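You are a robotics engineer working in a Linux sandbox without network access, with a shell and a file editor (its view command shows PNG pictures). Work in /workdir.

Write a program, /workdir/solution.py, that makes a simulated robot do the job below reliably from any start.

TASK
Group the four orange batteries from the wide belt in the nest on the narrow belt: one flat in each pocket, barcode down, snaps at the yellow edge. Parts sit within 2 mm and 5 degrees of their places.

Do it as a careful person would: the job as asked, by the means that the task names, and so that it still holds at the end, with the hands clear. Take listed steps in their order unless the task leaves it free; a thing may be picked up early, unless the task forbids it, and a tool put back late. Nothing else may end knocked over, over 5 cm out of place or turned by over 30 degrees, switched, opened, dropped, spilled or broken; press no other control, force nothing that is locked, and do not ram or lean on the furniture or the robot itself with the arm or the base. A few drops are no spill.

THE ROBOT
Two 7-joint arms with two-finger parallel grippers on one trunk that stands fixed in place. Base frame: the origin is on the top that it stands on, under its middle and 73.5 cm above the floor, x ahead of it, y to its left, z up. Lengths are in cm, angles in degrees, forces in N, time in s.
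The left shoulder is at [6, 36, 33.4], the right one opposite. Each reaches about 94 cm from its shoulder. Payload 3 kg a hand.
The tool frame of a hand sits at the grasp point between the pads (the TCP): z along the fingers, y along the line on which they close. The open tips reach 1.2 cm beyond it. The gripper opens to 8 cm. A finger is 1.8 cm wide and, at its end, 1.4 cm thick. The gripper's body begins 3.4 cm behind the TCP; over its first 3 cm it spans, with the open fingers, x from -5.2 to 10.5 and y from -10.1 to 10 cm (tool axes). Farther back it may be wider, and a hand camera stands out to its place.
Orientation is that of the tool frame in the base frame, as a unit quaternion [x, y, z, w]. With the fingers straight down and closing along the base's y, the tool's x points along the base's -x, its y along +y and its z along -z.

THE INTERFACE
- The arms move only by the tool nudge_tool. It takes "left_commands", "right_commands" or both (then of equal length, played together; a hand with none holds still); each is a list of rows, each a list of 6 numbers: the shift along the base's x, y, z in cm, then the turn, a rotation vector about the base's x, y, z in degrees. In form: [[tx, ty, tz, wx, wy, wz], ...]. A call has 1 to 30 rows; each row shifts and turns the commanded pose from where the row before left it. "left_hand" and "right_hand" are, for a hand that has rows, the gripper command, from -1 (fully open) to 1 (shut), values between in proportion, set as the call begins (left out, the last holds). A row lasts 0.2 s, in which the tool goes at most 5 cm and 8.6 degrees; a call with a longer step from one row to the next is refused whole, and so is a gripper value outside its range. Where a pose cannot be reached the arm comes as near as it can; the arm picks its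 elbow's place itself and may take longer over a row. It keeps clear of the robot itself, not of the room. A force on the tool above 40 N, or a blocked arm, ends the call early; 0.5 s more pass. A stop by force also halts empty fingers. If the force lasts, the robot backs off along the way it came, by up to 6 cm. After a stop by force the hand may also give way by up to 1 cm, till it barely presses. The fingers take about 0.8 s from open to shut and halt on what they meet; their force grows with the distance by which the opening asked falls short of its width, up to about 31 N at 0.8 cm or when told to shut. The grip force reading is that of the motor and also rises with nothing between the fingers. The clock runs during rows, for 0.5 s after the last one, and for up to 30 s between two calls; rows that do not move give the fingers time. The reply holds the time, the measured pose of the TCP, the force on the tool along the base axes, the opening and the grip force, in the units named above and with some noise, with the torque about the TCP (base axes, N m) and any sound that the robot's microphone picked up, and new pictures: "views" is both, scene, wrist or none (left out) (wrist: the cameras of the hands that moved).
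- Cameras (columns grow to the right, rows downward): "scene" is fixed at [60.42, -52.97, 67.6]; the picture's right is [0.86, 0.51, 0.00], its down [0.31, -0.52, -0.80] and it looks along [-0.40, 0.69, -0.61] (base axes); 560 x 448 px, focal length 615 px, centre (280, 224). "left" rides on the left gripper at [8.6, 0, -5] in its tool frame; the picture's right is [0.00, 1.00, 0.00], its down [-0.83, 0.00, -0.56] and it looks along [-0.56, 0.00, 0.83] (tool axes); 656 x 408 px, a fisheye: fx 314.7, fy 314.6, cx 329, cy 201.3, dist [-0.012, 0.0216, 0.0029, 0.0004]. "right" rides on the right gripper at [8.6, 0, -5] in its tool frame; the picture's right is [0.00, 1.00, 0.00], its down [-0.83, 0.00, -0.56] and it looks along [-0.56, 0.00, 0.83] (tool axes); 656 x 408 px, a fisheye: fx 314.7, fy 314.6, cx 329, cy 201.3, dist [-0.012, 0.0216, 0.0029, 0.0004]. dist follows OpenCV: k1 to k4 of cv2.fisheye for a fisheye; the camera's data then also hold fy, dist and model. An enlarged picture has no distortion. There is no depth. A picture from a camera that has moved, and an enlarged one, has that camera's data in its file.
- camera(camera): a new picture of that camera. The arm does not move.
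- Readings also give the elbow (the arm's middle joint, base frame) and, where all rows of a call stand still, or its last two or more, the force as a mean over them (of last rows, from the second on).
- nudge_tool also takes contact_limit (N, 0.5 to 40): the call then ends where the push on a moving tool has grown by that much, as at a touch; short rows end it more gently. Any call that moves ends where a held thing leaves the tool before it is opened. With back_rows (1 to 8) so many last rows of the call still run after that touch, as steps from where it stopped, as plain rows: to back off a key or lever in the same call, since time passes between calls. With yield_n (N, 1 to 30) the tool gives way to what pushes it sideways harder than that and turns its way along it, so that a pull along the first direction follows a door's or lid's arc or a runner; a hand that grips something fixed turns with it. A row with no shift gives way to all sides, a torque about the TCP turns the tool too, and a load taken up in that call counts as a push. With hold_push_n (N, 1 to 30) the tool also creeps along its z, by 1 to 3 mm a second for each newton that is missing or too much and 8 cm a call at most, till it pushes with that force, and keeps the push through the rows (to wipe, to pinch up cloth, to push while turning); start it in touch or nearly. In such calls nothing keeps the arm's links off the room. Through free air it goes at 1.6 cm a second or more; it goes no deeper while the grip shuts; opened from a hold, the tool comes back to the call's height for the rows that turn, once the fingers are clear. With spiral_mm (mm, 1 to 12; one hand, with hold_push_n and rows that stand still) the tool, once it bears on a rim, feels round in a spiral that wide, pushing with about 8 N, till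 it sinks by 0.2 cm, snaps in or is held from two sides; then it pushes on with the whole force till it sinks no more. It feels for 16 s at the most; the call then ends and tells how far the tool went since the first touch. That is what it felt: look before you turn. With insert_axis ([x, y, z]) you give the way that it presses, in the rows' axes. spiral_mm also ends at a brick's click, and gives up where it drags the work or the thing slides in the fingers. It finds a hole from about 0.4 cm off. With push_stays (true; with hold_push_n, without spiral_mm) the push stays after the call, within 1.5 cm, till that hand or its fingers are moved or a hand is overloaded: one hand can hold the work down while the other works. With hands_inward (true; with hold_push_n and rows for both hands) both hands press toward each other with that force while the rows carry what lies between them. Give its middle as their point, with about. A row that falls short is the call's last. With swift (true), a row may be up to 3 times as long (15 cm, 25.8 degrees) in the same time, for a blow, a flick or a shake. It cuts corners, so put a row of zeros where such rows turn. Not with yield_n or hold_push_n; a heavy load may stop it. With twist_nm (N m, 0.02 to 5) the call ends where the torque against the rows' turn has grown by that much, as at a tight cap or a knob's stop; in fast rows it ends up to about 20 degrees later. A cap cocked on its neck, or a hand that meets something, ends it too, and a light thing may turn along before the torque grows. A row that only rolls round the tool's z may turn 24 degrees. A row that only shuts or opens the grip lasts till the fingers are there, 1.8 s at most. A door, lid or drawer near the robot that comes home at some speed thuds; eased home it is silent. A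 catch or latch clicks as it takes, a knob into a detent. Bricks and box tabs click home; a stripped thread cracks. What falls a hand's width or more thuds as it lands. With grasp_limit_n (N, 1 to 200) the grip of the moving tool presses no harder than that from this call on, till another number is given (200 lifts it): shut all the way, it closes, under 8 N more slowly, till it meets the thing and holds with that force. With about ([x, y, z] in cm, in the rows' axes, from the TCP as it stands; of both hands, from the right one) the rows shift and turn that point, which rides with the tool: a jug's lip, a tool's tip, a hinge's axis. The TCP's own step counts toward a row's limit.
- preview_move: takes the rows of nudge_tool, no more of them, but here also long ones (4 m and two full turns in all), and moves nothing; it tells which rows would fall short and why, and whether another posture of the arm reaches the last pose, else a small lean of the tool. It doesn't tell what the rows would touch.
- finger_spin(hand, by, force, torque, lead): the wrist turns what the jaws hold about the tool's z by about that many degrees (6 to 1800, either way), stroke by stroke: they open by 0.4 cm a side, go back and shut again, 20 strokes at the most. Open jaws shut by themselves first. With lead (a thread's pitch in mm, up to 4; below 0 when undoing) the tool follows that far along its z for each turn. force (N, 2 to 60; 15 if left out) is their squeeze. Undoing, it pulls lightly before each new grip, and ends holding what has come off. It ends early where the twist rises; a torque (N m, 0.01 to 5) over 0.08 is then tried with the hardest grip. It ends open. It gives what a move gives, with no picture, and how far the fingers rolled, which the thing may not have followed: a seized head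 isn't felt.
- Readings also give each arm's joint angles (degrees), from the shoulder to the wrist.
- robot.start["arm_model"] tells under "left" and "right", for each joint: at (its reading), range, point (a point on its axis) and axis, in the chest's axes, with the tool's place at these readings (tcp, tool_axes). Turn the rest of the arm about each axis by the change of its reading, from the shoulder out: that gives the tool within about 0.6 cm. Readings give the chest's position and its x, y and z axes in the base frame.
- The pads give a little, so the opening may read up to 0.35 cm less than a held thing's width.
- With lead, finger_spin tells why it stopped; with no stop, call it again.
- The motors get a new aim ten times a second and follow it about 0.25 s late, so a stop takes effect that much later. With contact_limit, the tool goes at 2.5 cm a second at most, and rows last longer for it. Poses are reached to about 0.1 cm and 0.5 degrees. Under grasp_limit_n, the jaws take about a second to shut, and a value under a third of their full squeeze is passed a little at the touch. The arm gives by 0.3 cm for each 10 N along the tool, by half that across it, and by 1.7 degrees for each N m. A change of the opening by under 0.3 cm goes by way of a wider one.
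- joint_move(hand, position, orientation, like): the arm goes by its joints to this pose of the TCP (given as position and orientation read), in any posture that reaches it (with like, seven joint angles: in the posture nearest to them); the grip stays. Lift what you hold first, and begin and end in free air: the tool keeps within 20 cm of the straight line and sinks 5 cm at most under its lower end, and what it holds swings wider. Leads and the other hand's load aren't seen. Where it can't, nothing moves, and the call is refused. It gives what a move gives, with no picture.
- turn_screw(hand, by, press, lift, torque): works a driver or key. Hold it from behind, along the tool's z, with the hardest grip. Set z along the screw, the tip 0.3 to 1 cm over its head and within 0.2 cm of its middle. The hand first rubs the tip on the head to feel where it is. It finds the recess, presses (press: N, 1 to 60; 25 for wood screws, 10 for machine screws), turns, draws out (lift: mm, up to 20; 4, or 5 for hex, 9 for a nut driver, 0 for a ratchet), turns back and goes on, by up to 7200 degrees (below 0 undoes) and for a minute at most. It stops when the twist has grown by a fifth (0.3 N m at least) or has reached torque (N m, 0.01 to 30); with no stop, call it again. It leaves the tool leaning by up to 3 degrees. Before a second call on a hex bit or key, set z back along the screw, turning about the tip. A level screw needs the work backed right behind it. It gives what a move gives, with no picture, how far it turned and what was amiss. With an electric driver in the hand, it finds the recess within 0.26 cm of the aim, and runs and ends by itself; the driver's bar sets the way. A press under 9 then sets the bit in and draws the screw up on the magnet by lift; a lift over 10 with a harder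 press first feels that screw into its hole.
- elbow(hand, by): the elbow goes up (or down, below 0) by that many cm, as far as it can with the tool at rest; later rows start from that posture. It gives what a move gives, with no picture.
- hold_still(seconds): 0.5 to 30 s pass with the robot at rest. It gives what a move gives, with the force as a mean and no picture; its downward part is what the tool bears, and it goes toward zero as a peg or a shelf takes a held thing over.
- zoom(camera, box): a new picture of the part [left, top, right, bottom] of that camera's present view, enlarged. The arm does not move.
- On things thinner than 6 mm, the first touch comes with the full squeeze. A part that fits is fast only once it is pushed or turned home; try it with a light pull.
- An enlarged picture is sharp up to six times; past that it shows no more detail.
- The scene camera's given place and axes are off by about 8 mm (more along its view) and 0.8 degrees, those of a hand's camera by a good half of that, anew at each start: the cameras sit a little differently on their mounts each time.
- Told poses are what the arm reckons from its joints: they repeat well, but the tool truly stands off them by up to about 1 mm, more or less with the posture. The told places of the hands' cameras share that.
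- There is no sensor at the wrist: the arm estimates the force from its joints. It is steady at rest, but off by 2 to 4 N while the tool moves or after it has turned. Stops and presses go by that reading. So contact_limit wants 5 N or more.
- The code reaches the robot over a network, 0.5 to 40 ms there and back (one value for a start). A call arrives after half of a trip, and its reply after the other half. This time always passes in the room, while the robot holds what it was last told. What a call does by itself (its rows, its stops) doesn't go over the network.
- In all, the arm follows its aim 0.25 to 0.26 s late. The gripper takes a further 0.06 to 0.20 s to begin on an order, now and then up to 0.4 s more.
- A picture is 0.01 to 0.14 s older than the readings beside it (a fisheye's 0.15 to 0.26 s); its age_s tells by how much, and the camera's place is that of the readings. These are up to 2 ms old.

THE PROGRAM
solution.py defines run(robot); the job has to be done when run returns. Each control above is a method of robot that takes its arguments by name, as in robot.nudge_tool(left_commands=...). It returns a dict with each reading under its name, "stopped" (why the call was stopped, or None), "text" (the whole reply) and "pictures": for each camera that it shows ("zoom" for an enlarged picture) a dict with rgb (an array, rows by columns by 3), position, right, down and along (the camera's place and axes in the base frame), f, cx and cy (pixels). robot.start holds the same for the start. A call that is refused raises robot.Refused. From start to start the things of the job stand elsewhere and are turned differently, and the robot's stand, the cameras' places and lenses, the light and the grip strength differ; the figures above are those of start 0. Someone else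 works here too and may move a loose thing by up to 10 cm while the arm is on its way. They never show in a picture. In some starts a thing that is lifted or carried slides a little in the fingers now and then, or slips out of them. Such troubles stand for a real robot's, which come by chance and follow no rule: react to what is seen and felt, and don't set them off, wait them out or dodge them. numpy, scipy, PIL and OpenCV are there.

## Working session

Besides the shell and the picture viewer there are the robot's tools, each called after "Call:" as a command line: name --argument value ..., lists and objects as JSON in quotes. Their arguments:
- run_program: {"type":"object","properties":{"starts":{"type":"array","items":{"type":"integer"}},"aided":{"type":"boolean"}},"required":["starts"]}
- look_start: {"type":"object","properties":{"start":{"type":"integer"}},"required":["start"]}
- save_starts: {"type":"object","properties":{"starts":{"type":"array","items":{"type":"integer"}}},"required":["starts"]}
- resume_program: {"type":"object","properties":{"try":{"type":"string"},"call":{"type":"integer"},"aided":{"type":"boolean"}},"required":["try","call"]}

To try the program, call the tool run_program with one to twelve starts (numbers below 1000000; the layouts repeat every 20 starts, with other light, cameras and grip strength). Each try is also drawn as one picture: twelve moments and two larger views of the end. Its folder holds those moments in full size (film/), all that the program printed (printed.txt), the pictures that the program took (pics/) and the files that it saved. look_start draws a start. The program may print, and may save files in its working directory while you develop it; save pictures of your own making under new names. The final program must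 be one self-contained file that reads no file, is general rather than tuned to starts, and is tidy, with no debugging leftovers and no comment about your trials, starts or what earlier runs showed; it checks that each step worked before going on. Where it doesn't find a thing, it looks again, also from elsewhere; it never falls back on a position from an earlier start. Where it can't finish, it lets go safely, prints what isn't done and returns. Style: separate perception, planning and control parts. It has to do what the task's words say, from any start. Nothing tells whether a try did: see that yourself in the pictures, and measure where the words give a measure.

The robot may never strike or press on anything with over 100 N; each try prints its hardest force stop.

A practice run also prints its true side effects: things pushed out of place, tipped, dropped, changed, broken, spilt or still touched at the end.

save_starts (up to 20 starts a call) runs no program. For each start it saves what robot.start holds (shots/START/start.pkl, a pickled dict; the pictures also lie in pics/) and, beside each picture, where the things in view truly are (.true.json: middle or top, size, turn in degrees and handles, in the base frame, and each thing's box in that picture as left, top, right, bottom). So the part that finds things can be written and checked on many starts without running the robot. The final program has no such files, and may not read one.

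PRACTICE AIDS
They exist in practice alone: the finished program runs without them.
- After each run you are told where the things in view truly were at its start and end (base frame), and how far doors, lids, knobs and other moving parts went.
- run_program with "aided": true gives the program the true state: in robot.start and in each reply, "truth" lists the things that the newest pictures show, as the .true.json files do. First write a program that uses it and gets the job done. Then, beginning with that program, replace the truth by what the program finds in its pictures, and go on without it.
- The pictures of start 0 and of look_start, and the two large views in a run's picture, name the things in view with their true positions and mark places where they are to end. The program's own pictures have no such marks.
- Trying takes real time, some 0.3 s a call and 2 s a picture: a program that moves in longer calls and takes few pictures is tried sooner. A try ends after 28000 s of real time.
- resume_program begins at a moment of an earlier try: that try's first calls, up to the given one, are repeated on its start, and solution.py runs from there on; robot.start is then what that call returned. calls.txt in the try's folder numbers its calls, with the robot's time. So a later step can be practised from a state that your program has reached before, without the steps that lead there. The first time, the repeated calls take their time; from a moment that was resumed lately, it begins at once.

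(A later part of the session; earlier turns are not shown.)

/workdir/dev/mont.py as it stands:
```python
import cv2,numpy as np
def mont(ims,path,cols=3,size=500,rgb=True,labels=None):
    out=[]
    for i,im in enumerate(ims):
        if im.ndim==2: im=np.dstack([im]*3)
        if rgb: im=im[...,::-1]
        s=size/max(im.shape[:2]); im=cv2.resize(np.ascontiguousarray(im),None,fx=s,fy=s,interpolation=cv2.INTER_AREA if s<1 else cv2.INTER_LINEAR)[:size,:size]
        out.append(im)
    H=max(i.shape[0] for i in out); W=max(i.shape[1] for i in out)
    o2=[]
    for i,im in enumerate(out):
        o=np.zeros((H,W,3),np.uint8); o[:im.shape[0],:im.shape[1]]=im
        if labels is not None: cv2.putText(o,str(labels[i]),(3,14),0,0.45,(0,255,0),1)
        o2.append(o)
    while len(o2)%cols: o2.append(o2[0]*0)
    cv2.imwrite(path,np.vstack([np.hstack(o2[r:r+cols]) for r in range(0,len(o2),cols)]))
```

```bash
cd /workdir/dev; cat p3_ctrl.py
```

```text
# ======================================================================================
# Control
# ======================================================================================

class Setback(Exception):
    """A step did not work out; the job goes on from a fresh look."""


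def rows_through(start, poses):
    return [[*(after.p - before.p).tolist(), *turn_between(before.R, after.R).tolist()]
            for before, after in zip([start] + poses, poses)]


class Arm:
    """One arm with its gripper and its camera."""

    TRAVEL_HEIGHT = 14
    TOUCH = 8                               # N
    PICTURE_AGE = 0.4                       # s, at most; a picture must show the arm at rest

    def __init__(self, robot, side):
        self.robot, self.side, self.readings = robot, side, robot.start
        self.kinematics = Kinematics(robot.start, side)
        self.lens = View(robot.start["pictures"][side])
        self.mount, self.calibrated, self.shut = Pose(), False, False
        self.outward = 1 if side == "left" else -1

    @property
    def tool(self):
        orientation = Rotation.from_quat(self.readings[self.side + "_orientation"])
        return Pose(self.readings[self.side + "_position"], orientation.as_matrix())

    @property
    def width(self):
        return self.readings[self.side + "_width"]

    @property
    def holding(self):
        return self.shut and self.width > 1

    def swings(self, goal):
        joints = np.radians(self.readings[self.side + "_joint angles"])
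        return swings(self.kinematics, joints, self.tool, goal)

    def look(self):
        time.sleep(self.PICTURE_AGE)
        return View(self.robot.camera(camera=self.side)["pictures"][self.side], self.mount)

    def zoom(self, point, radius):
        """An enlarged view of what lies within a radius of a point."""
        camera = self.tool @ HAND_CAMERA @ self.mount
        half = np.clip(1.1 * radius * self.lens.focal[0] / np.linalg.norm(point - camera.p),
                       25, self.lens.size.min() / 2)
        middle = np.clip(self.lens.project(point, camera), half, self.lens.size - half)
        box = [int(value) for value in (*(middle - half), *(middle + half))]
        time.sleep(self.PICTURE_AGE)
        return View(self.robot.zoom(camera=self.side, box=box)["pictures"]["zoom"], self.mount)

    def nudge(self, rows, **options):
        """Play rows; False if they were stopped."""
        self.readings = self.robot.nudge_tool(**{self.side + "_commands": rows}, **options)
        return not self.readings["stopped"]

    def set_opening(self, opening):
        self.shut = opening == 0
        self.nudge([[0] * 6], **{self.side + "_hand": float(1 - min(opening, 8) / 4)})

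    def can_follow(self, poses):
        some = poses[::-1][::len(poses) // 30 + 1][::-1]
        reply = self.robot.preview_move(**{self.side + "_commands": rows_through(self.tool, some)})
        return "every row is in reach" in reply["text"]

    def follow(self, poses, **options):
        for first in range(0, len(poses), 30):
            if not self.tool.near(poses[first], 4.9, 8.5):
                return False
            if not self.nudge(rows_through(self.tool, poses[first:first + 30]), **options):
                return False
        return self.tool.near(poses[-1], 0.6, 3)

    def line(self, goal, step=3.0, swing=None):
        tool = self.tool
        swing = wrap(tool_yaw(goal.R) - tool_yaw(tool.R)) if swing is None else swing
        return sweep([tool.p, goal.p], tool.R, goal.R, swing, step=step)

    def move(self, goal, step=3.0):
        return self.follow(self.line(goal, step))

    def feel_down(self, goal, step):
        """Move gently toward a goal; True if something was touched on the way."""
        self.follow(self.line(goal, step), contact_limit=self.TOUCH)
        return bool(self.readings["stopped"])

    def rise(self, height):
        """Draw the fingers out from among things and go up to at least a height."""
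        if self.tool.p[2] < height - 0.5:
            out = above_grip(self.tool, min(2, height - self.tool.p[2]))
            top = np.r_[out.p[:2], height]
            self.follow(self.line(out, 0.7) + sweep([out.p, top], out.R, out.R, 0))

    def jump(self, goal):
        """Go by the joints into the planned posture for a pose."""
        posture = self.kinematics.posture(goal)
        if posture is None:
            return False
        self.rise(self.TRAVEL_HEIGHT)
        try:
            self.readings = self.robot.joint_move(
                hand=self.side, position=goal.p.tolist(), like=np.degrees(posture).tolist(),
                orientation=Rotation.from_matrix(goal.R).as_quat().tolist())
        except self.robot.Refused:
            return False
        return self.tool.near(goal, 1, 4)

    def glide(self, goal):
        """Go in a straight line, if the whole of it is in reach."""
        for swing in self.swings(goal):
            poses = self.line(goal, 4.0, swing)
            if self.can_follow(poses):
                return self.follow(poses)
        return False

    def travel(self, goal):
        """Take the empty hand through free air to a pose above the things on the belts."""
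        if self.tool.near(goal, 0.3, 2) or (self.tool.near(goal, 15, 45) and self.glide(goal)):
            return True
        if self.kinematics.posture(goal) is None:
            return False
        high = Pose([*goal.p[:2], max(goal.p[2], self.TRAVEL_HEIGHT)], goal.R)
        open_space = Pose([48, 14 * self.outward, 20], goal.R)
        arrived = self.jump(high) or self.glide(high) or (
            self.jump(open_space) and (self.glide(high) or self.jump(high)))
        return arrived and (self.tool.near(goal, 0.3, 2) or self.glide(goal))

    def reach(self, goals):
        """Travel to the first of these poses that can be reached with ease."""
        return any(self.kinematics.strain(goal) < 30 and self.travel(goal) for goal in goals)

    def park(self):
        self.rise(self.TRAVEL_HEIGHT)
        return self.travel(Pose([56, 46 * self.outward, 30], tool_axes(0)))


class Job:
    """Looks, plans and acts, one battery at a time, till every pocket is seen to be filled."""

    ROUNDS = 45
    # Places to look down from: the arm, the camera's x and y, the tool's yaw, the height.
    NEST_STATIONS = (("right", 60, -4, 0, 36), ("right", 48, -4, 0, 36), ("right", 62, -25, 0, 36),
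                     ("right", 60, -8, 170, 32), ("left", 62, 22, 0, 36), ("left", 45, 22, 0, 36))
    BELT_STATIONS = (("left", 40, 8, 0, 42), ("right", 62, -6, 0, 32), ("right", 36, -14, 0, 34),
                     ("right", 56, -34, 0, 36), ("left", 36, 14, 0, 34), ("left", 50, 46, 0, 40))
    # Looks at the nest: the tool's yaw and lean, the aim's offset along the row, the distance.
    NEST_LOOKS = ((0, 28, 5, 27), (0, 5, -5, 20), (85, 12, 0, 24), (170, 15, 0, 22),
                  (130, 0, 3, 22), (45, 5, -3, 22), (-45, 15, 0, 22), (0, -5, 0, 24))

    def __init__(self, robot):
        self.arms = {side: Arm(robot, side) for side in ("left", "right")}
        self.arm = self.arms["right"]
        self.world, self.failures = World(), Counter()
        self.hold = None                    # the tool in the frame of the battery that it holds
        self.nest_confirmed = False
        self.refused = robot.Refused

    # ---- looking ---------------------------------------------------------------------

    def switch_to(self, side):
        if side != self.arm.side:
            self.arm.park()
            self.arm = self.arms[side]
        if self.nest_confirmed and not (self.arm.calibrated or self.calibrate(self.world.nest)):
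            self.nest_confirmed = False
            raise Setback("the looks at the nest disagree")

    def stations(self, table):
        """Visit each station that can be reached."""
        for side, x, y, yaw, height in table:
            self.switch_to(side)
            if self.arm.travel(viewpoint(np.array([x, y, 0]), yaw, 34, height)):
                yield

    def find_nest(self):
        world = self.world
        for _ in self.stations(self.NEST_STATIONS):
            arm, view = self.arm, self.arm.look()
            nest = match_nest(view, AREA, range(0, 360, 4))
            if nest and (arm.calibrated or self.calibrate(nest)):
                goals = (viewpoint(nest.p, yaw, lean, 28) for lean in (28, 12)
                         for yaw in (0, -170 * arm.outward))
                sighting = arm.reach(goals) and locate_nest(arm.zoom(nest.p + UP, 10.5), nest)
                if sighting:
                    world.nest, self.nest_confirmed = grounded(sighting), True
                    view.camera = view.told @ arm.mount
                    world.update(view)
                    return True
        return False

    def calibrate(self, nest):
        """Look at the nest from several sides to learn how the camera truly sits on the hand."""
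        arm, sightings = self.arm, []
        for yaw, lean, offset, distance in self.NEST_LOOKS:
            aim = nest.outer([0, -arm.outward * offset, FLOOR])
            goal = viewpoint(aim, -arm.outward * yaw, lean, distance)
            sighting = arm.travel(goal) and locate_nest(arm.zoom(nest.p + UP, 10.5), nest)
            if sighting:
                sightings.append(sighting)
                nest = grounded(sighting)
                mount = len(sightings) >= 4 and fit_mount(sightings[-4:])
                if mount:
                    arm.mount, arm.calibrated = mount, True
                    break
        return arm.calibrated

    def identify(self, spot):
        """Enlarge an orange spot and note the battery there; False if it stays unclear."""
        world, view = self.world, self.arm.zoom(spot, 5)
        battery = locate_battery(view, spot, world.batteries(), world.over_nest(spot))
        if battery is None or not is_unmistakable(view, battery):
            return False
        world.loose.append(battery)
        return True

    def examine(self, spot):
        """Go and look at an unclear spot from up to three sides."""
        goals = [viewpoint(spot, yaw, lean, 24) for yaw in range(0, 360, 60) for lean in (10, -15)]
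        goals = [goal for goal in goals if self.arm.kinematics.strain(goal) < 30]
        return any(self.arm.travel(goal) and self.identify(spot)
                   for goal in goals[::len(goals) // 3 + 1])

    def scan(self):
        """Update the world from where the camera is; returns the spots that stay unclear."""
        world, view, unclear = self.world, self.arm.look(), []
        world.update(view)
        while True:
            spots = [spot for spot in orange_spots(view, world.batteries())
                     if all(np.linalg.norm(spot - other) > 1 for other in unclear)]
            if not spots or len(world.batteries()) >= POCKETS:
                return unclear
            if not (view.shows(spots[0] + 0.6 * CORNERS).all() and self.identify(spots[0])):
                unclear.append(spots[0])

    def search(self):
        """Look from place to place till all four batteries are accounted for."""
        for _ in self.stations(self.BELT_STATIONS):
            for spot in self.scan():
                if len(self.world.batteries()) < POCKETS:
                    self.examine(spot)
            if len(self.world.batteries()) >= POCKETS:
                return

    def inspect(self, pocket):
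        """Look down on a pocket and note whether a battery is properly seated in it."""
        arm, world = self.arm, self.world
        place = seat(world.nest, pocket)
        world.filled.discard(pocket)
        goals = (viewpoint(place.p, yaw, lean, 19) for lean in (30, 15)
                 for yaw in (tool_yaw(arm.tool.R), 0, -170 * arm.outward))
        if not arm.reach(goals):
            raise Setback("found no place from which to look into a pocket")
        view = arm.zoom(place.p, 5)
        self.follow_nest(view, world.filled | {pocket})
        if is_seated(view, world.nest, pocket):
            world.filled.add(pocket)
            world.loose = [other for other in world.loose if not other.near(place, 1.5, 180)]
        return pocket in world.filled

    def follow_nest(self, view, filled, held=()):
        """Keep track of the loose nest in a close view."""
        nest = track_nest(view, self.world.nest, filled, [*self.world.loose, *held])
        if nest is None:
            self.nest_confirmed = False
            raise Setback("the nest is no longer where it was")
        self.world.nest = nest

    # ---- handling --------------------------------------------------------------------

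    def replace(self, battery, seen):
        """Note where a battery was seen now; None if it was not."""
        self.world.loose = [other for other in self.world.loose if other is not battery]
        if seen is None:
            raise Setback("a battery is no longer where it was")
        self.world.loose.append(seen)
        return seen

    def approach(self, battery, grip):
        """Hover over a battery and see that the grip still suits it; returns its pose."""
        arm, world = self.arm, self.world
        was_clear = hand_clearance(world.heights(battery), battery @ grip.hold, grip.opening, 0) > 0
        if not arm.travel(hover_pose(battery @ grip.hold)):
            raise Setback("found no way to a battery")
        arm.set_opening(grip.opening)
        world.update(arm.look())
        view, in_nest = arm.zoom(battery.p, 4.5), world.over_nest(battery.p)
        seen = locate_battery(view, battery.p, world.batteries(battery), in_nest)
        if seen is None or not is_unmistakable(view, seen):
            seen = follow_battery(view, battery, in_nest)
        if not self.replace(battery, seen).near(battery, 1.5, 12):
            raise Setback("a battery lies otherwise than before")
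        if was_clear and hand_clearance(world.heights(seen), seen @ grip.hold, grip.opening, 0) < 0:
            raise Setback("the fingers have no room beside a battery")
        return seen

    def pick(self, battery, grip):
        arm, world = self.arm, self.world
        if not arm.can_follow(arm.line(battery @ grip.hold)):
            raise Setback("a battery is out of reach that way")
        for height in (2.5, 0):
            goal = above_grip(battery @ grip.hold, height)
            if (not arm.move(goal)) if height else arm.feel_down(goal, 0.5):
                raise Setback("the fingers were stopped on their way down")
            view = arm.zoom(battery.p, 3.3)
            battery = self.replace(battery, follow_battery(view, battery, world.over_nest(battery.p)))
        if not arm.tool.near(battery @ grip.hold, 0.5, 6):
            raise Setback("a battery is not squarely between the fingers")
        self.hold = battery.inverse() @ arm.tool
        world.loose.remove(battery)
        arm.set_opening(0)
        if abs(arm.width - grip.width + 0.1) > 0.35:
            arm.set_opening(grip.opening)
            raise Setback("the fingers did not close on a battery as planned")
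        lift = max(CARRY_HEIGHT - battery.p[2] + resting_height(battery.R), 2.5)
        self.check_carried(arm.move(above_grip(arm.tool, lift), 1.0))
        self.see_held()

    def check_carried(self, arrived=True):
        if not self.arm.holding or "left the tool" in (self.arm.readings["stopped"] or ""):
            raise Setback("a battery slipped out of the fingers")
        if not arrived:
            raise Setback("the arm was stopped while carrying")

    def see_held(self, radius=3.3):
        """Measure how the battery sits in the fingers; returns the view and its pose."""
        expected = self.arm.tool @ self.hold.inverse()
        view = self.arm.zoom(expected.p, radius)
        battery = held_battery(view, expected)
        if battery is None:
            raise Setback("no battery shows between the fingers")
        self.hold = battery.inverse() @ self.arm.tool
        return view, battery

    def carry(self, goal, entry=None):
        """Carry the battery low to above a goal, by way of an entry point; False if out of reach."""
        arm, heights = self.arm, self.world.heights()
        start, end = arm.tool, goal.p if entry is None else entry
        if self.world.over_nest(start.p, 2) and entry is not None:
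            track = np.array([start.p[:2], goal.p[:2]])
        else:
            track = np.vstack([belt_route(heights, arm.kinematics, start.p, end), goal.p[:2]])
        tallest = ndimage.maximum_filter(heights, round(8 / AREA.step))[AREA.cells(track)].max()
        hang = max(tool.p[2] - (tool @ self.hold.inverse()).outer(CORNERS)[:, 2].min()
                   for tool in (start, goal))
        level = max(CARRY_HEIGHT, tallest + 0.4) + hang
        arm.rise(level)
        self.check_carried()
        track = np.c_[track, np.full(len(track), level)]
        for swing, when in itertools.product(arm.swings(goal), ((0, 0.85), (0.55, 1), (0, 0.4))):
            poses = sweep(track, start.R, goal.R, swing, when)
            if arm.can_follow(poses):
                self.check_carried(arm.follow(poses))
                return True
        return False

    def insert(self):
        """Carry the battery to a free pocket, lower it in by sight and touch, and let go."""
        arm, world = self.arm, self.world
        _, pocket = choose_pocket(world, arm.kinematics, self.hold)
        goal = pocket is not None and seat(world.nest, pocket) @ self.hold
        if not (goal and self.carry(goal, goal.p - 7.5 * world.nest.R[:, 0])):
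            raise Setback("found no way to a free pocket")
        # Only the black walls have a lead-in, so the aim keeps a little away from the yellow one.
        for setback in (0.07, 0.12, 0.02, 0.17):
            for _ in range(4):
                view, battery = self.see_held(5.5)
                self.follow_nest(view, world.filled, [battery])
                place = seat(world.nest, pocket)
                aim = place @ Pose([-setback, 0, WALL_TOP - FLOOR + 0.3])
                error = aim.inner(battery.p)
                if battery.near(aim, 0.2, 1.2) and np.abs(error[:2]).max() < 0.07:
                    break
                self.check_carried(arm.move(aim @ self.hold, 0.5))
            arm.feel_down(aim.moved(-1.5 * UP) @ self.hold, 0.15)
            self.check_carried()
            _, battery = self.see_held()
            if battery.p[2] - place.p[2] < 0.17 and battery.near(place, 0.4, 4):
                break
            self.check_carried(arm.move(arm.tool.moved((aim.p[2] - battery.p[2]) * UP), 0.5))
        else:
            self.nest_confirmed = False
            raise Setback("a battery does not go down into its pocket")
        self.let_go(0.4)
        if not self.inspect(pocket):
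            raise Setback("a battery does not sit properly in its pocket")

    def set_down(self):
        """Lay the held battery on free belt, where it can be gripped anew."""
        arm = self.arm
        arm.rise(CARRY_HEIGHT + 2.5)
        for goal in set_down_poses(self.world, arm.kinematics, self.hold, arm.tool)[:24:3]:
            if self.carry(goal):
                break
        self.lower_and_let_go()

    def lower_and_let_go(self):
        arm = self.arm
        underside = (arm.tool @ self.hold.inverse()).outer(CORNERS)[:, 2].min()
        arm.feel_down(arm.tool.moved(-(underside + 0.4) * UP), 0.3)
        self.let_go(1.6)

    def let_go(self, wider):
        arm, held = self.arm, self.arm.width
        for opening in held + wider + np.array([0, 0, 0.4]):
            if arm.width < held + 0.25:
                arm.set_opening(opening)
        arm.rise(11)

    # ---- the job ---------------------------------------------------------------------

    def take_next(self):
        """Bring one battery into a pocket, or a step nearer to that; False if there is no way."""
        world = self.world
        for pocket, battery in itertools.product(range(POCKETS), world.loose):
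            if battery.near(seat(world.nest, pocket), 0.7, 8) and self.inspect(pocket):
                return True
        side_costs = {side: 10 * (arm is not self.arm) + 10 * (not arm.calibrated)
                      for side, arm in self.arms.items()}
        arms = {side: arm.kinematics for side, arm in self.arms.items()}
        choice = choose_grip(world, arms, side_costs, self.failures)
        if choice is None:
            return False
        battery, grip = choice
        self.failures.update([grip.name, grip.name[:5]])
        self.switch_to(grip.side)
        self.pick(self.approach(battery, grip), grip)
        if grip.fits_pocket:
            self.insert()
        else:
            self.set_down()
            self.look_around()
        return True

    def look_around(self):
        """Look at the belt under the hand."""
        tool = self.arm.tool
        goal = viewpoint(np.r_[tool.p[:2], 0], tool_yaw(tool.R), 15, 26)
        if self.arm.kinematics.strain(goal) > 30 or not self.arm.glide(goal):
            self.arm.rise(Arm.TRAVEL_HEIGHT)
        self.scan()

    def recover(self):
        """Empty the hand, lift it clear and see how things lie now."""
        arm = self.arm
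        if arm.shut:
            arm.nudge([[0] * 6] * 3)
        if arm.holding:
            self.set_down()
        arm.shut = False
        arm.rise(11)
        if self.nest_confirmed and len(self.world.batteries()) < POCKETS:
            self.look_around()

    def work(self):
        """Returns None when the job is done, else what stands in the way."""
        world, unsettled = self.world, False
        if not self.arms["left"].park():
            self.arms["right"].park()
            self.arms["left"].park()
        for attempt in range(self.ROUNDS):
            try:
                if unsettled:
                    self.recover()
                    unsettled = False
                if not (self.nest_confirmed or self.find_nest()):
                    return "the nest was not found"
                if attempt == 0:            # the empty nest is the best target for calibration
                    self.switch_to("left")
                if len(world.batteries()) < POCKETS:
                    self.search()
                if len(world.filled) == POCKETS:
                    if all([self.inspect(pocket) for pocket in range(POCKETS)]):
                        return None
                elif not self.take_next():
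                    return "no further orange battery was found within reach"
            except (Setback, self.refused) as setback:
                print(f"Setback: {setback}.")
                unsettled = True
        return "too many attempts failed"

    def clear_hands(self):
        if self.arm.holding:
            try:
                self.set_down()
            except (Setback, self.refused):
                self.lower_and_let_go()
        self.arm.park()


def run(robot):
    job = Job(robot)
    try:
        obstacle = job.work()
    finally:
        job.clear_hands()
    if obstacle is None:
        print("Done: all four batteries are seated in the nest.")
    else:
        missing = POCKETS - len(job.world.filled)
        print(f"Not done: {missing} of the {POCKETS} pockets lack a seated battery; {obstacle}.")
```

```bash
cd /workdir/dev; cat debug_tail.py lib.py t_nest.py t_jit.py; cat ../runs/012_start24/mylog.txt | cut -c1-220 | head -120
```

```text
# ---- dev instrumentation -------------------------------------------------------------
import pickle, time, traceback, builtins, functools
np.set_printoptions(precision=2, suppress=True, linewidth=200)
_S = {}
def _fmt(x):
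    if isinstance(x, Pose): return f"<{x.p} yaw {heading(x.R[:,0]):.1f} z{x.R[2]}>"
    if isinstance(x, Sighting): return f"S({_fmt(x.pose)} q{x.quality:.2f} n{x.sought})"
    if isinstance(x, Grip): return f"Grip({[float(v) if not isinstance(v,str) else v for v in x.name]} open {x.opening:.1f} at {x.hold.p})"
    if isinstance(x, (list, tuple)): return "[" + ", ".join(_fmt(v) for v in x[:6]) + "]"
    if isinstance(x, (View, World, Job, Arm, Kinematics, dict, Grid)): return "."
    if isinstance(x, float): return f"{x:.2f}"
    return str(x)[:80]
def _log(*a): builtins.print(f"{_S['n']:4d} {_S['clock']:6.1f}", " " * _S['depth'], *a, file=_S['f'], flush=True)
def _wrap(f, name, enter=False):
    @functools.wraps(f)
    def g(*a, **k):
        t = time.process_time()
        if enter: _log(">", name, _fmt(a[1:]))
        _S['depth'] += 1
        try: r = f(*a, **k)
        except Exception as e:
            _S['depth'] -= 1; _log("!", name, repr(e)); raise
        _S['depth'] -= 1
        if not enter: _log(name, _fmt([x for x in a if isinstance(x,(Pose,np.ndarray,int))][:2]), "->", _fmt(r), f"{time.process_time()-t:.1f}s")
        return r
    return g
for _n in "locate_nest track_nest locate_battery follow_battery choose_grip orange_spots".split(): globals()[_n] = _wrap(globals()[_n], _n)
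for _n in "find_nest calibrate examine search inspect approach pick carry insert set_down recover look_around".split(): setattr(Job, _n, _wrap(getattr(Job, _n), _n, True))
for _n in "travel".split(): setattr(Arm, _n, _wrap(getattr(Arm, _n), _n))
_fm = fit_mount
def fit_mount(S):
    m = _fm(S)
    if m is None: _log("MOUNT None"); return m
    out = []
    for s in S:
        c = s.view.camera; s.view.camera = s.view.told @ m; out.append(grounded(locate_nest(s.view, s.pose)).p[:2]); s.view.camera = c
    _log("MOUNT", m.p, turn_between(np.eye(3), m.R), np.mean(out, 0), np.ptp(out, axis=0)); return m
_is = is_seated
def is_seated(view, nest, k):
    r = _is(view, nest, k); s = fit_battery(view, seat(nest, k), PROPPED, above=HIDDEN_BY_WALLS); e = seat(nest, k).inverse() @ s.pose
    _log("SEATED", r, k, e.p, turn_between(np.eye(3), e.R), round(s.quality, 2), round(credit(s), 2)); return r
_sh = Job.see_held
def _see(self, radius=3.3):
    v, b = _sh(self, radius); n = self.world.nest; k = int(np.clip(round(n.inner(b.p)[1] / PITCH + 1.5), 0, 3)); e = seat(n, k).inverse() @ b
    _log("HELD", radius, "hold", self.hold.p, round(float(label_up_lean(self.hold)), 1), "err", e.p, turn_between(np.eye(3), e.R), round(fit_battery(v, b, GRIPPED, v.tool.R, HIDDEN_BY_WALLS).quality, 2)); return v, b
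Job.see_held = _see
class _Robot:
    def __init__(s, r): s.r = r; s.start = r.start; s.Refused = r.Refused
    def __getattr__(s, name):
        def call(**k):
            _S['n'] += 1
            try: r = getattr(s.r, name)(**k)
            except s.Refused as e: _log("REFUSED", name, e); raise
            _S['clock'] = r.get('clock', _S['clock'])
            if name in ('camera', 'zoom'):
                p = dict(list(r['pictures'].values())[0]); p['rgb'] = cv2.imencode('.png', p['rgb'])[1]; m = _S['job'].arms[k['camera']].mount
                pickle.dump((_S['n'], k, p, (m.p, m.R), r.get('truth')), _S['p']); _S['p'].flush()
            elif name == 'preview_move':
                if 'every row' not in r['text']: _log("PREVIEW", r['text'][:200].replace("\n", " "))
            elif name == 'nudge_tool':
                h = 'left' if 'left_commands' in k else 'right'; rows = np.array(k[h + '_commands']); last = _S.get('last', s.start)
                _log("nudge", h[0], len(rows), rows.sum(0), "at", r[h + '_position'], "miss", np.array(r[h + '_position']) - last[h + '_position'] - rows.sum(0)[:3], "w", r[h + '_width'], "F", r[h + '_contact_force'], (r['stopped'] or '')[:90])
            if 'left_position' in r: _S['last'] = r
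            return r
        return call
_ji = Job.__init__
def _init(self, robot): _ji(self, robot); _S['job'] = self
Job.__init__ = _init
_run = run
def run(robot):
    _S.clear(); _S.update(n=0, clock=0., depth=0, f=open('mylog.txt', 'w'), p=open('pics.pkl', 'wb'))
    try: _run(_Robot(robot))
    except Exception: _log(traceback.format_exc()); print(traceback.format_exc()[-600:])
    _log("END cpu", time.process_time())
import pickle,glob,time,sys
for f in ['p0_head.py','p1_perc.py']+sorted(glob.glob('p1b*.py'))+sorted(glob.glob('p2*.py')): exec(compile(open(f).read(),f,'exec'))
from mont import mont
np.set_printoptions(precision=2,suppress=True,linewidth=160)
def tpose(b):
    R=turn((b['yaw']-90)*UP); return Pose(np.array(b['centre'])-R[:,0]*SNAP_LENGTH/2,R)
def tnest(L):
    return [x for l in L for x in l[4] if 'nest' in x['name']][0]
def tcp(st,h): return Pose(st[h+'_position'],Rotation.from_quat(st[h+'_orientation']).as_matrix())
def draw(pic,view,pts,col=(0,255,0),im=None):
    im=pic['rgb'].copy() if im is None else im
    for u in view.project(pts): cv2.circle(im,tuple(np.round(np.clip(u,-1e4,1e4)*8).astype(int).tolist()),12,col,-1,cv2.LINE_AA,3)
    return im
def box(im,v,p,col=(0,255,0)):
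    c=v.project(p.outer(CORNERS)).round().astype(int)
    for i in range(8):
        for k in (1,2,4):
            if not i&k: cv2.line(im,tuple(c[i].tolist()),tuple(c[i|k].tolist()),col,1,cv2.LINE_AA)
    a=v.project(p.outer([[0,0,.85],[3,0,.85],[0,0,2]])).round().astype(int).tolist()
    cv2.line(im,a[0],a[1],(255,0,0),2); cv2.line(im,a[0],a[2],(0,0,255),2); return im
AREA_=Grid((2,-65),(85,80),0.25)
def load(run):
    f=open(f'../runs/{run}/pics.pkl','rb'); out={}
    while True:
        try: n,k,p,m,t=pickle.load(f)
        except EOFError: return out
        out[n]=(k,p,Pose(*m),t)
def pic(e):
    p=dict(e[1]); p['rgb']=cv2.imdecode(p['rgb'],1); return p
def vw(e,mount=None): return View(pic(e),e[2] if mount is None else mount)
def show(run,ns,cols=3,size=450,path='/tmp/m.png'):
    L=load(run) if isinstance(run,str) else run
    mont([pic(L[n])['rgb'] for n in ns],path,cols,size,labels=ns)
from lib import *
import sys,os
for d in sorted(glob.glob(f'../runs/{sys.argv[1]}_start*')):
    L=load(os.path.basename(d)); last=None; out=[]; dark={}; moved={}
    for n,e in L.items():
        for b in e[3] or []:
            if 'nest' in b['name']:
                s=(*b['centre'][:2],b['yaw'])
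                if s!=last: out.append(f"{n}:{s}")
                last=s
    print(os.path.basename(d),*out)
from lib import *
import re,os
D=[];M=[];rel=[]
for d in sorted(glob.glob('../runs/012_start*')):
    L=load(os.path.basename(d)); at={}
    for l in open(d+'/mylog.txt'):
        m=re.match(r'\s*(\d+)\s+\S+\s+nudge (\w) (\d+) \[(.*?)\] at \[(.*?)\] miss \[(.*?)\] w (\S+) F \[.*?\](.*)',l)
        if m: at[int(m[1])]=(np.array(eval(m[5])),np.array(m[6].split(),float),np.array(m[4].split(),float),m[8].strip(),float(m[7]))
    for n,e in L.items():
        if n-1 in at:
            p=e[1]; told=Pose(p['position'],Rotation.from_matrix(np.column_stack([p['right'],p['down'],p['along']])).as_matrix()); t=told@HAND_CAMERA.inverse()
            D.append(t.R.T@(t.p-at[n-1][0]))
    ks=sorted(at)
    for a,b in zip(ks,ks[1:]):
        if not at[a][3] and not at[b][3] and b-a<=2 and np.abs(at[a][1]).max()<.3 and np.abs(at[b][1]).max()<.3: M.append(np.r_[at[a][1],at[b][1],np.abs(at[a][2]).sum()>0,np.abs(at[b][2]).sum()>0])
D=np.array(D);M=np.array(M)
print('pic tool - reading',D.mean(0)*10,D.std(0)*10,'mm')
for fa,fb in ((1,1),(1,0),(0,1)):
    m=M[(M[:,6]==fa)&(M[:,7]==fb)]; print(fa,fb,len(m),m[:,:6].std(0)*10,[round(np.corrcoef(m[:,k],m[:,k+3])[0,1],2) for k in range(3)])
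   1    2.1  travel [<[56. 46. 30.] yaw 180.0 z[-0.  0. -1.]>] -> True 0.0s
   1    2.1  > find_nest []
   2    5.2   travel [<[64.16 -4.   26.98] yaw 180.0 z[ 0.56  0.   -0.83]>] -> True 0.0s
   3    5.2   > calibrate [<[53.75 -0.5   0.  ] yaw 0.0 z[0. 0. 1.]>]
   5    8.4     nudge r 4 [-8.1   8.5  -7.54  0.11 -5.83 -0.03] at [56.1, 4.47, 19.43] miss [ 0.06 -0.03  0.01] w 8.01 F [3.6, -2.8, -0.3] 
   5    8.4    travel [<[56.04  4.5  19.42] yaw 180.0 z[ 0.47  0.   -0.88]>] -> True 0.0s
   6    8.4    locate_nest [<[53.75 -0.5   0.  ] yaw 0.0 z[0. 0. 1.]>] -> S(<[53.86 -0.35 -0.14] yaw -0.2 z[-0.  0.  1.]> q1.00 n256) 0.4s
   8   10.6     nudge r 4 [ -3.91  -9.79  -6.68   0.01 -23.24   0.12] at [52.14, -5.34, 12.78] miss [-0.05 -0.02  0.03] w 8.01 F [1.3, -3.4, 0.7] 
   8   10.6    travel [<[52.19 -5.32 12.75] yaw 180.0 z[ 0.09  0.   -1.  ]>] -> True 0.0s
   9   10.6    locate_nest [<[53.84 -0.32  0.  ] yaw -0.2 z[0. 0. 1.]>] -> S(<[54.01 -0.32 -0.08] yaw -0.2 z[-0.02  0.    1.  ]> q0.97 n256) 0.4s
  10   12.5     nudge r 3 [ 0.   -0.01  1.22  0.    0.    0.  ] at [52.18, -5.29, 13.94] miss [ 0.04  0.06 -0.06] w 8.01 F [-0.1, -1.3, 1.8] 
  11   14.9    travel [<[53.82 -2.05 16.56] yaw -95.0 z[ 0.21  0.   -0.98]>] -> True 0.0s
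  12   14.9    locate_nest [<[53.96 -0.34  0.  ] yaw -0.2 z[0. 0. 1.]>] -> S(<[53.78 -0.3  -0.12] yaw -0.3 z[ 0.   -0.01  1.  ]> q1.00 n247) 0.3s
  13   18.1    travel [<[54.01 -0.39 14.74] yaw -10.0 z[ 0.26  0.   -0.97]>] -> True 0.0s
  14   18.1    locate_nest [<[53.77 -0.35  0.  ] yaw -0.3 z[0. 0. 1.]>] -> S(<[53.73 -0.52 -0.14] yaw -0.3 z[0.01 0.   1.  ]> q0.89 n256) 0.4s
  14   18.1    locate_nest [<[53.86 -0.35 -0.14] yaw -0.2 z[-0.  0.  1.]>] -> S(<[53.85 -0.43  0.01] yaw 0.3 z[0.01 0.01 1.  ]> q1.00 n256) 0.4s
  14   18.1    locate_nest [<[54.01 -0.32 -0.08] yaw -0.2 z[-0.02  0.    1.  ]>] -> S(<[53.82 -0.44  0.02] yaw 0.3 z[-0.01 -0.    1.  ]> q0.97 n256) 0.4s
  14   18.1    locate_nest [<[53.78 -0.3  -0.12] yaw -0.3 z[ 0.   -0.01  1.  ]>] -> S(<[53.86 -0.43  0.01] yaw 0.3 z[ 0. -0.  1.]> q1.00 n247) 0.4s
  14   18.1    locate_nest [<[53.73 -0.52 -0.14] yaw -0.3 z[0.01 0.   1.  ]>] -> S(<[53.86 -0.44 -0.  ] yaw 0.3 z[0.01 0.   1.  ]> q0.89 n256) 0.5s
  14   18.1    MOUNT [-0.19 -0.19 -0.17] [-0.32  0.23 -0.49] [53.85 -0.43] [0.03 0.02]
  15   24.7   travel [<[55.93 -0.5  19.31] yaw 180.0 z[ 0.47  0.   -0.88]>] -> True 0.0s
  16   24.7   locate_nest [<[53.75 -0.5   0.  ] yaw 0.0 z[0. 0. 1.]>] -> S(<[53.82 -0.42  0.03] yaw 0.3 z[0.01 0.   1.  ]> q1.00 n256) 0.4s
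  17   27.7  travel [<[ 56. -46.  30.] yaw 180.0 z[-0.  0. -1.]>] -> True 0.0s
  17   27.7  > calibrate [<[53.83 -0.42  0.  ] yaw 0.3 z[0. 0. 1.]>]
  18   30.7   travel [<[56.15 -5.42 19.42] yaw 180.0 z[ 0.47  0.   -0.88]>] -> True 0.0s
  19   30.7   locate_nest [<[53.83 -0.42  0.  ] yaw 0.3 z[0. 0. 1.]>] -> S(<[53.46 -0.53  0.29] yaw 0.2 z[-0. -0.  1.]> q1.00 n256) 0.4s
  21   33.7    nudge l 4 [ -4.33   9.79  -6.66   0.12 -23.13  -0.01] at [51.88, 4.36, 12.67] miss [ 0.05 -0.16 -0.08] w 8.01 F [0.4, 1.8, 1.7] 
  21   33.7   travel [<[51.83  4.52 12.75] yaw 180.0 z[ 0.09  0.   -1.  ]>] -> True 0.0s
  22   33.7   locate_nest [<[53.49 -0.48  0.  ] yaw 0.2 z[0. 0. 1.]>] -> S(<[53.44 -0.54  0.16] yaw 0.2 z[-0.01 -0.    1.  ]> q0.97 n256) 0.4s
  23   35.6    nudge l 3 [ 0.   -0.01  1.33  0.    0.    0.  ] at [51.89, 4.34, 14.02] miss [ 0.01 -0.01  0.02] w 8.01 F [-0.9, 2.5, 0.2] 
  24   38.1   travel [<[53.38  1.12 16.56] yaw 95.0 z[ 0.21  0.   -0.98]>] -> True 0.0s
  25   38.1   locate_nest [<[53.53 -0.59  0.  ] yaw 0.2 z[0. 0. 1.]>] -> S(<[53.66 -0.03  0.19] yaw 0.2 z[-0.  0.  1.]> q1.00 n247) 0.4s
  26   41.4   travel [<[53.91 -0.06 14.74] yaw 10.0 z[ 0.26  0.   -0.97]>] -> True 0.0s
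  27   41.4   locate_nest [<[53.67 -0.1   0.  ] yaw 0.2 z[0. 0. 1.]>] -> S(<[54.2  -0.21  0.2 ] yaw 0.2 z[0.01 0.   1.  ]> q0.88 n256) 0.4s
  27   41.4   locate_nest [<[53.46 -0.53  0.29] yaw 0.2 z[-0. -0.  1.]>] -> S(<[53.83 -0.41 -0.  ] yaw -0.2 z[ 0. -0.  1.]> q1.00 n256) 0.4s
  27   41.4   locate_nest [<[53.44 -0.54  0.16] yaw 0.2 z[-0.01 -0.    1.  ]>] -> S(<[53.82 -0.41  0.02] yaw -0.2 z[-0.  0.  1.]> q0.97 n256) 0.4s
  27   41.4   locate_nest [<[53.66 -0.03  0.19] yaw 0.2 z[-0.  0.  1.]>] -> S(<[53.83 -0.42  0.  ] yaw -0.2 z[-0. -0.  1.]> q1.00 n240) 0.4s
  27   41.4   locate_nest [<[54.2  -0.21  0.2 ] yaw 0.2 z[0.01 0.   1.  ]>] -> S(<[53.84 -0.41 -0.01] yaw -0.2 z[0. 0. 1.]> q0.88 n256) 0.4s
  27   41.4   MOUNT [0.17 0.24 0.32] [-0.13 -0.11  0.4 ] [53.83 -0.41] [0.02 0.01]
  27   41.4  > search []
  28   47.9   travel [<[44.14  8.   32.98] yaw 180.0 z[ 0.56  0.   -0.83]>] -> True 0.0s
  29   47.9   orange_spots [] -> [[25.09 -0.74  1.3 ], [26.26 17.76  1.3 ], [ 28.47 -18.62   1.3 ], [34.21 -5.9   1.3 ]] 0.0s
  30   47.9   locate_battery [[25.09 -0.74  1.3 ]] -> <[25.18 -0.74  0.85] yaw -13.5 z[0. 0. 1.]> 0.4s
  30   47.9   orange_spots [] -> [[26.26 17.76  1.3 ], [ 28.47 -18.62   1.3 ], [34.21 -5.9   1.3 ]] 0.0s
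  31   47.9   locate_battery [[26.26 17.76  1.3 ]] -> <[26.2  17.86  0.85] yaw -95.3 z[0. 0. 1.]> 0.5s
  31   47.9   orange_spots [] -> [[ 28.47 -18.62   1.3 ], [34.21 -5.9   1.3 ]] 0.0s
  32   47.9   locate_battery [[ 28.47 -18.62   1.3 ]] -> <[ 28.37 -18.71   0.85] yaw -136.8 z[-0. -0.  1.]> 0.5s
  32   47.9   orange_spots [] -> [[34.21 -5.9   1.3 ]] 0.0s
  33   47.9   locate_battery [[34.21 -5.9   1.3 ]] -> <[34.33 -5.71  0.85] yaw 96.8 z[-0. -0.  1.]> 0.4s
  33   47.9   orange_spots [] -> [] 0.0s
  33   47.9  choose_grip [] -> [<[34.33 -5.71  0.85] yaw 96.8 z[-0. -0.  1.]>, Grip(['left', 9.0, -1.0, 1.0, -1.0, 0.0, 1.0] open 4.2 at [-0.   0.   1.2])] 0.4s
  33   47.9  > approach [<[34.33 -5.71  0.85] yaw 96.8 z[-0. -0.  1.]>, Grip(['left', 9.0, -1.0, 1.0, -1.0, 0.0, 1.0] open 4.2 at [-0.   0.   1.2])]
  36   55.9    nudge l 1 [-0.03  0.03 -2.39 -0.09  0.07  0.27] at [34.34, -5.76, 11.59] miss [ 0.01 -0.05  0.04] w 8.01 F [1.6, 3.4, 3.3] 
  36   55.9   travel [<[34.33 -5.71 11.55] yaw 96.8 z[-0.  0. -1.]>] -> True 0.0s
  37   57.0   nudge l 1 [0 0 0 0 0 0] at [34.34, -5.75, 11.58] miss [ 0.    0.01 -0.01] w 4.2 F [1.5, 3.6, 3.1] 
  39   57.0   locate_battery [[34.33 -5.71  0.85]] -> <[34.39 -5.72  0.85] yaw 96.8 z[-0. -0.  1.]> 0.5s
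  39   57.0  > pick [<[34.39 -5.72  0.85] yaw 96.8 z[-0. -0.  1.]>, Grip(['left', 9.0, -1.0, 1.0, -1.0, 0.0, 1.0] open 4.2 at [-0.   0.   1.2])]
  41   59.9   nudge l 3 [ 0.05  0.03 -7.03  0.08  0.09 -0.23] at [34.43, -5.7, 4.56] miss [0.04 0.02 0.01] w 4.2 F [1.0, 3.7, 4.1] 
  42   59.9   follow_battery [<[34.39 -5.72  0.85] yaw 96.8 z[-0. -0.  1.]>] -> <[34.4  -5.72  0.85] yaw 96.9 z[ 0. -0.  1.]> 0.0s
  43   62.3   nudge l 6 [-0.03 -0.02 -2.51 -0.16 -0.01  0.25] at [34.33, -5.7, 1.99] miss [-0.07  0.02 -0.06] w 4.2 F [0.3, -1.7, -0.4] 
  44   62.3   follow_battery [<[34.4  -5.72  0.85] yaw 96.9 z[ 0. -0.  1.]>] -> <[34.42 -5.72  0.85] yaw 96.8 z[ 0. -0.  1.]> 0.0s
  45   63.7   nudge l 1 [0 0 0 0 0 0] at [34.33, -5.7, 2.0] miss [0.   0.   0.01] w 2.55 F [0.3, -1.3, -0.6] 
  46   65.0   nudge l 4 [0.01 0.   3.2  0.   0.   0.  ] at [34.38, -5.68, 5.24] miss [0.04 0.02 0.04] w 2.55 F [-0.1, -0.5, -1.2] 
  47   65.0   HELD 3.3 hold [0.1  0.12 1.25] 0.2 err [-19.19   1.05   2.04] [-0.36  0.34 96.44] 0.92
  47   65.0  > insert []
  47   65.0   > carry [<[53.73  6.    3.2 ] yaw 0.8 z[ 0. -0. -1.]>, [46.23  5.96  3.2 ]]
  49   70.0    nudge l 16 [ 19.35  11.68   0.07   0.28  -0.26 -96.44] at [53.55, 6.01, 5.33] miss [-0.18  0.01  0.02] w 2.55 F [1.2, 1.5, 0.5] 
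  50   70.0   HELD 5.5 hold [ 0.07 -0.02  1.14] -0.4 err [-0.14  0.15  2.23] [ 0.11 -0.85 -0.02] 0.89
  50   70.0   track_nest [<[53.83 -0.42  0.  ] yaw 0.3 z[0. 0. 1.]>] -> <[53.82 -0.46  0.  ] yaw -0.2 z[0. 0. 1.]> 0.2s
  51   71.8   nudge l 3 [ 0.14 -0.19 -1.24 -0.11  0.85 -0.5 ] at [53.7, 5.77, 4.11] miss [ 0.01 -0.05  0.02] w 2.55 F [0.4, 1.3, -0.1] 
  52   71.8   HELD 5.5 hold [ 0.06 -0.06  1.15] -0.2 err [-0.06 -0.01  1.01] [-0.2   0.33  0.01] 0.89
  52   71.8   track_nest [<[53.82 -0.46  0.  ] yaw -0.2 z[0. 0. 1.]>] -> <[53.84 -0.45  0.  ] yaw -0.3 z[0. 0. 1.]> 0.1s
  53   75.2   nudge l 11 [ 0.01  0.02 -1.51  0.19 -0.33 -0.09] at [53.81, 5.78, 3.13] miss [ 0.1  -0.01  0.53] w 2.55 F [1.3, -0.8, 1.3] stopped in row 11 (left hand): the force on the tool changed by as much as was aske
  54   75.2   HELD 3.3 hold [ 0.09 -0.03  1.17] -0.5 err [ 0.   -0.04  0.01] [ 0.23 -0.12  0.17] 0.86
  55   76.6   nudge l 1 [0 0 0 0 0 0] at [53.76, 5.79, 3.13] miss [-0.05  0.01  0.  ] w 2.95 F [1.1, -0.9, 0.4] 
  56   78.2   nudge l 5 [ 0.   -0.01  7.87  0.    0.    0.  ] at [53.74, 5.76, 10.99] miss [-0.02 -0.02 -0.01] w 2.95 F [1.2, -0.3, -0.3] 
  56   78.2   > inspect [3]
  58   80.0     nudge l 5 [ -3.54   0.08   1.21  -0.1  -30.23  -0.06] at [50.15, 5.92, 12.13] miss [-0.05  0.08 -0.07] w 2.95 F [1.9, -0.4, 1.6] 
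  58   80.0    travel [<[50.2   5.84 12.2 ] yaw 0.2 z[ 0.5   0.   -0.87]>] -> True 0.0s
  59   80.0    track_nest [<[53.84 -0.45  0.  ] yaw -0.3 z[0. 0. 1.]>] -> <[53.84 -0.43  0.  ] yaw -0.1 z[0. 0. 1.]> 0.2s
  59   80.0    SEATED True 3 [0.03 0.02 0.1 ] [ 0.79 -0.16 -0.03] 1.0 0.79
  59   80.0  choose_grip [] -> [<[25.18 -0.74  0.85] yaw -13.5 z[0. 0. 1.]>, Grip(['left', 6.0, -0.0, 1.0, 1.0, 0.0, 1.0] open 4.2 at [0.  0.  1.2])] 0.3s
  59   80.0  > approach [<[25.18 -0.74  0.85] yaw -13.5 z[0. 0. 1.]>, Grip(['left', 6.0, -0.0, 1.0, 1.0, 0.0, 1.0] open 4.2 at [0.  0.  1.2])]
  60   82.4    nudge l 4 [ 0.   -0.    1.87  0.    0.    0.  ] at [50.17, 5.93, 14.07] miss [0.02 0.01 0.07] w 2.95 F [2.9, -0.8, 0.8] 
  63   86.9    nudge l 1 [ 0.08  0.02 -2.43  0.12 -0.01 -0.03] at [25.19, -0.74, 11.57] miss [0.01 0.   0.02] w 2.95 F [-0.1, -1.9, -1.6] 
  63   86.9   travel [<[25.18 -0.74 11.55] yaw 166.5 z[ 0.  0. -1.]>] -> True 0.0s
  64   87.8   nudge l 1 [0 0 0 0 0 0] at [25.19, -0.74, 11.56] miss [ 0.    0.   -0.01] w 4.16 F [-0.1, -1.9, -1.8] 
  66   87.8   locate_battery [[25.18 -0.74  0.85]] -> <[25.19 -0.73  0.85] yaw -13.7 z[0. 0. 1.]> 0.4s
  66   87.8  > pick [<[25.19 -0.73  0.85] yaw -13.7 z[0. 0. 1.]>, Grip(['left', 6.0, -0.0, 1.0, 1.0, 0.0, 1.0] open 4.2 at [0.  0.  1.2])]
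  68   90.4   nudge l 3 [ 0.    0.01 -7.01  0.    0.   -0.14] at [25.3, -0.77, 4.55] miss [ 0.11 -0.04 -0.  ] w 4.16 F [-0.3, -2.0, -1.5] 
  69   90.4   follow_battery [<[25.19 -0.73  0.85] yaw -13.7 z[0. 0. 1.]>] -> <[25.21 -0.74  0.85] yaw -13.6 z[0. 0. 1.]> 0.0s
  70   92.6   nudge l 6 [-0.09  0.03 -2.5  -0.01 -0.11 -0.2 ] at [25.17, -0.66, 2.03] miss [-0.04  0.08 -0.02] w 4.16 F [-1.2, -1.0, -0.4] 
  71   92.6   follow_battery [<[25.21 -0.74  0.85] yaw -13.6 z[0. 0. 1.]>] -> <[25.22 -0.74  0.85] yaw -13.8 z[-0.  0.  1.]> 0.0s
  72   94.3   nudge l 1 [0 0 0 0 0 0] at [25.18, -0.66, 2.06] miss [0.01 0.   0.03] w 2.55 F [-0.6, -1.3, 0.5] 
  73   95.6   nudge l 4 [0.  0.  3.2 0.  0.  0. ] at [25.17, -0.68, 5.23] miss [-0.01 -0.02 -0.03] w 2.55 F [0.0, -1.2, -2.3] 
  74   95.6   HELD 3.3 hold [-0.05 -0.13  1.27] 0.1 err [-28.43   1.89   2.01] [ -0.14  -0.11 -14.48] 0.81
  74   95.6  > insert []
  74   95.6   > carry [<[53.64  1.54  3.22] yaw -179.7 z[ 0.  0. -1.]>, [46.14  1.56  3.22]]
  76   99.1    nudge l 12 [28.47  2.22  0.09  0.14  0.11 14.48] at [53.66, 1.5, 5.31] miss [ 0.02 -0.04 -0.01] w 2.55 F [-0.8, -2.0, -2.9] 
  77   99.1   HELD 5.5 hold [-0.05 -0.14  1.21] 0.2 err [ 0.02 -0.02  2.15] [ 0.41 -0.19  0.09] 0.92
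  77   99.1   track_nest [<[53.84 -0.43  0.  ] yaw -0.1 z[0. 0. 1.]>] -> <[53.84 -0.39  0.  ] yaw -0.3 z[0. 0. 1.]> 0.1s
  78  100.8   nudge l 3 [-0.08  0.06 -1.15 -0.41  0.19 -0.2 ] at [53.5, 1.53, 4.14] miss [-0.08 -0.03 -0.02] w 2.55 F [-0.2, -1.7, -1.8] 
  79  100.8   HELD 5.5 hold [-0.04 -0.15  1.16] 0.2 err [-0.15 -0.03  1.03] [-0.06 -0.16  0.3 ] 0.9
  79  100.8   track_nest [<[53.84 -0.39  0.  ] yaw -0.3 z[0. 0. 1.]>] -> <[53.84 -0.37  0.  ] yaw -0.3 z[0. 0. 1.]> 0.2s
  80  102.2   nudge l 1 [ 0.09  0.05 -0.03  0.06  0.16 -0.32] at [53.63, 1.61, 4.16] miss [0.04 0.03 0.05] w 2.55 F [-1.5, -1.0, -1.5] 
  81  102.2   HELD 5.5 hold [-0.02 -0.15  1.19] -0.1 err [-0.06  0.02  1.02] [-0.07  0.55 -0.15] 0.91
  81  102.2   track_nest [<[53.84 -0.37  0.  ] yaw -0.3 z[0. 0. 1.]>] -> <[53.83 -0.4   0.  ] yaw -0.3 z[0. 0. 1.]> 0.1s
  82  105.5   nudge l 11 [-0.03 -0.05 -1.52  0.06 -0.55  0.17] at [53.66, 1.62, 3.17] miss [0.06 0.06 0.53] w 2.55 F [-0.2, -0.4, 0.7] stopped in row 11 (left hand): the force on the tool changed by as much as was asked;
  83  105.5   HELD 3.3 hold [-0.07 -0.15  1.21] 0.4 err [0.05 0.08 0.01] [ 0.41 -0.42 -0.14] 0.88
  84  106.9   nudge l 1 [0 0 0 0 0 0] at [53.66, 1.61, 3.18] miss [ 0.   -0.01  0.01] w 2.95 F [0.3, -0.7, -0.2] 
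  85  108.4   nudge l 5 [-0.    0.    7.82  0.    0.    0.  ] at [53.6, 1.63, 10.94] miss [-0.06  0.02 -0.06] w 2.95 F [1.2, 0.3, -1.5] 
  85  108.4   > inspect [2]
  87  110.0     nudge l 5 [ 3.6   0.1   1.26 -0.13 30.   -0.03] at [57.19, 1.74, 12.27] miss [-0.01  0.01  0.07] w 2.95 F [-0.1, 0.2, -1.9] 
  87  110.0    travel [<[57.2   1.73 12.2 ] yaw -179.5 z[ 0.5   0.   -0.87]>] -> True 0.0s
  88  110.0    track_nest [<[53.83 -0.4   0.  ] yaw -0.3 z[0. 0. 1.]>] -> <[53.84 -0.39  0.  ] yaw -0.2 z[0. 0. 1.]> 0.2s
  88  110.0    SEATED True 2 [0.02 0.06 0.12] [1.19 1.   0.29] 1.0 0.77
  88  110.0  choose_grip [] -> [<[ 28.37 -18.71   0.85] yaw -136.8 z[-0. -0.  1.]>, Grip(['left', 7.0, -5.0, 1.0, 1.0, 0.0, 1.0] open 4.2 at [-0.  -0.   1.2])] 0.2s
  88  110.0  > approach [<[ 28.37 -18.71   0.85] yaw -136.8 z[-0. -0.  1.]>, Grip(['left', 7.0, -5.0, 1.0, 1.0, 0.0, 1.0] open 4.2 at [-0.  -0.   1.2])]
  89  112.3    nudge l 4 [-0.    0.    1.73  0.    0.    0.  ] at [57.28, 1.73, 13.96] miss [ 0.09 -0.01 -0.04] w 2.95 F [1.0, -0.2, -1.4] 
  92  116.0    nudge l 1 [ 0.05 -0.   -2.46  0.28  0.23 -0.01] at [28.34, -18.8, 11.6] miss [-0.03 -0.09  0.05] w 2.95 F [2.6, 2.5, 4.5] 
```

```bash
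cd /workdir/dev; python t_jit.py; python t_nest.py 012 | cut -c1-400
```

```text
pic tool - reading [ 0.2   0.05 -0.09] [0.46 0.52 0.32] mm
1 1 267 [0.49 0.52 0.49 0.45 0.43 0.53] [np.float64(-0.44), np.float64(-0.47), np.float64(-0.53)]
1 0 126 [0.44 0.41 0.48 0.22 0.21 0.31] [np.float64(-0.21), np.float64(-0.41), np.float64(-0.44)]
0 1 115 [0.42 0.36 0.21 0.42 0.42 0.38] [np.float64(-0.27), np.float64(-0.07), np.float64(-0.33)]
012_start21 5:(63.8, 9.5, 90.0)
012_start23 5:(58.8, 9.5, 90.0) 137:(58.8, 9.4, 90.0)
012_start24 3:(53.8, -0.5, 90.0) 143:(53.8, -0.4, 90.0)
012_start25 3:(63.8, -10.5, 90.0) 112:(63.8, -10.4, 90.0) 144:(63.8, -10.3, 90.0)
012_start26 4:(63.8, 4.5, 90.0)
012_start27 3:(63.8, 4.5, 90.0)
012_start28 5:(63.8, 4.5, 90.0)
012_start29 3:(63.8, -5.5, 90.0) 143:(63.8, -5.4, 90.0)
012_start30 3:(53.8, -0.5, 90.0)
012_start31 3:(63.8, -5.5, 90.0) 109:(63.8, -5.4, 90.0)
012_start32 7:(48.8, 4.5, 90.0) 103:(48.8, 4.6, 90.0)
012_start34 3:(58.8, -5.5, 90.0)
```

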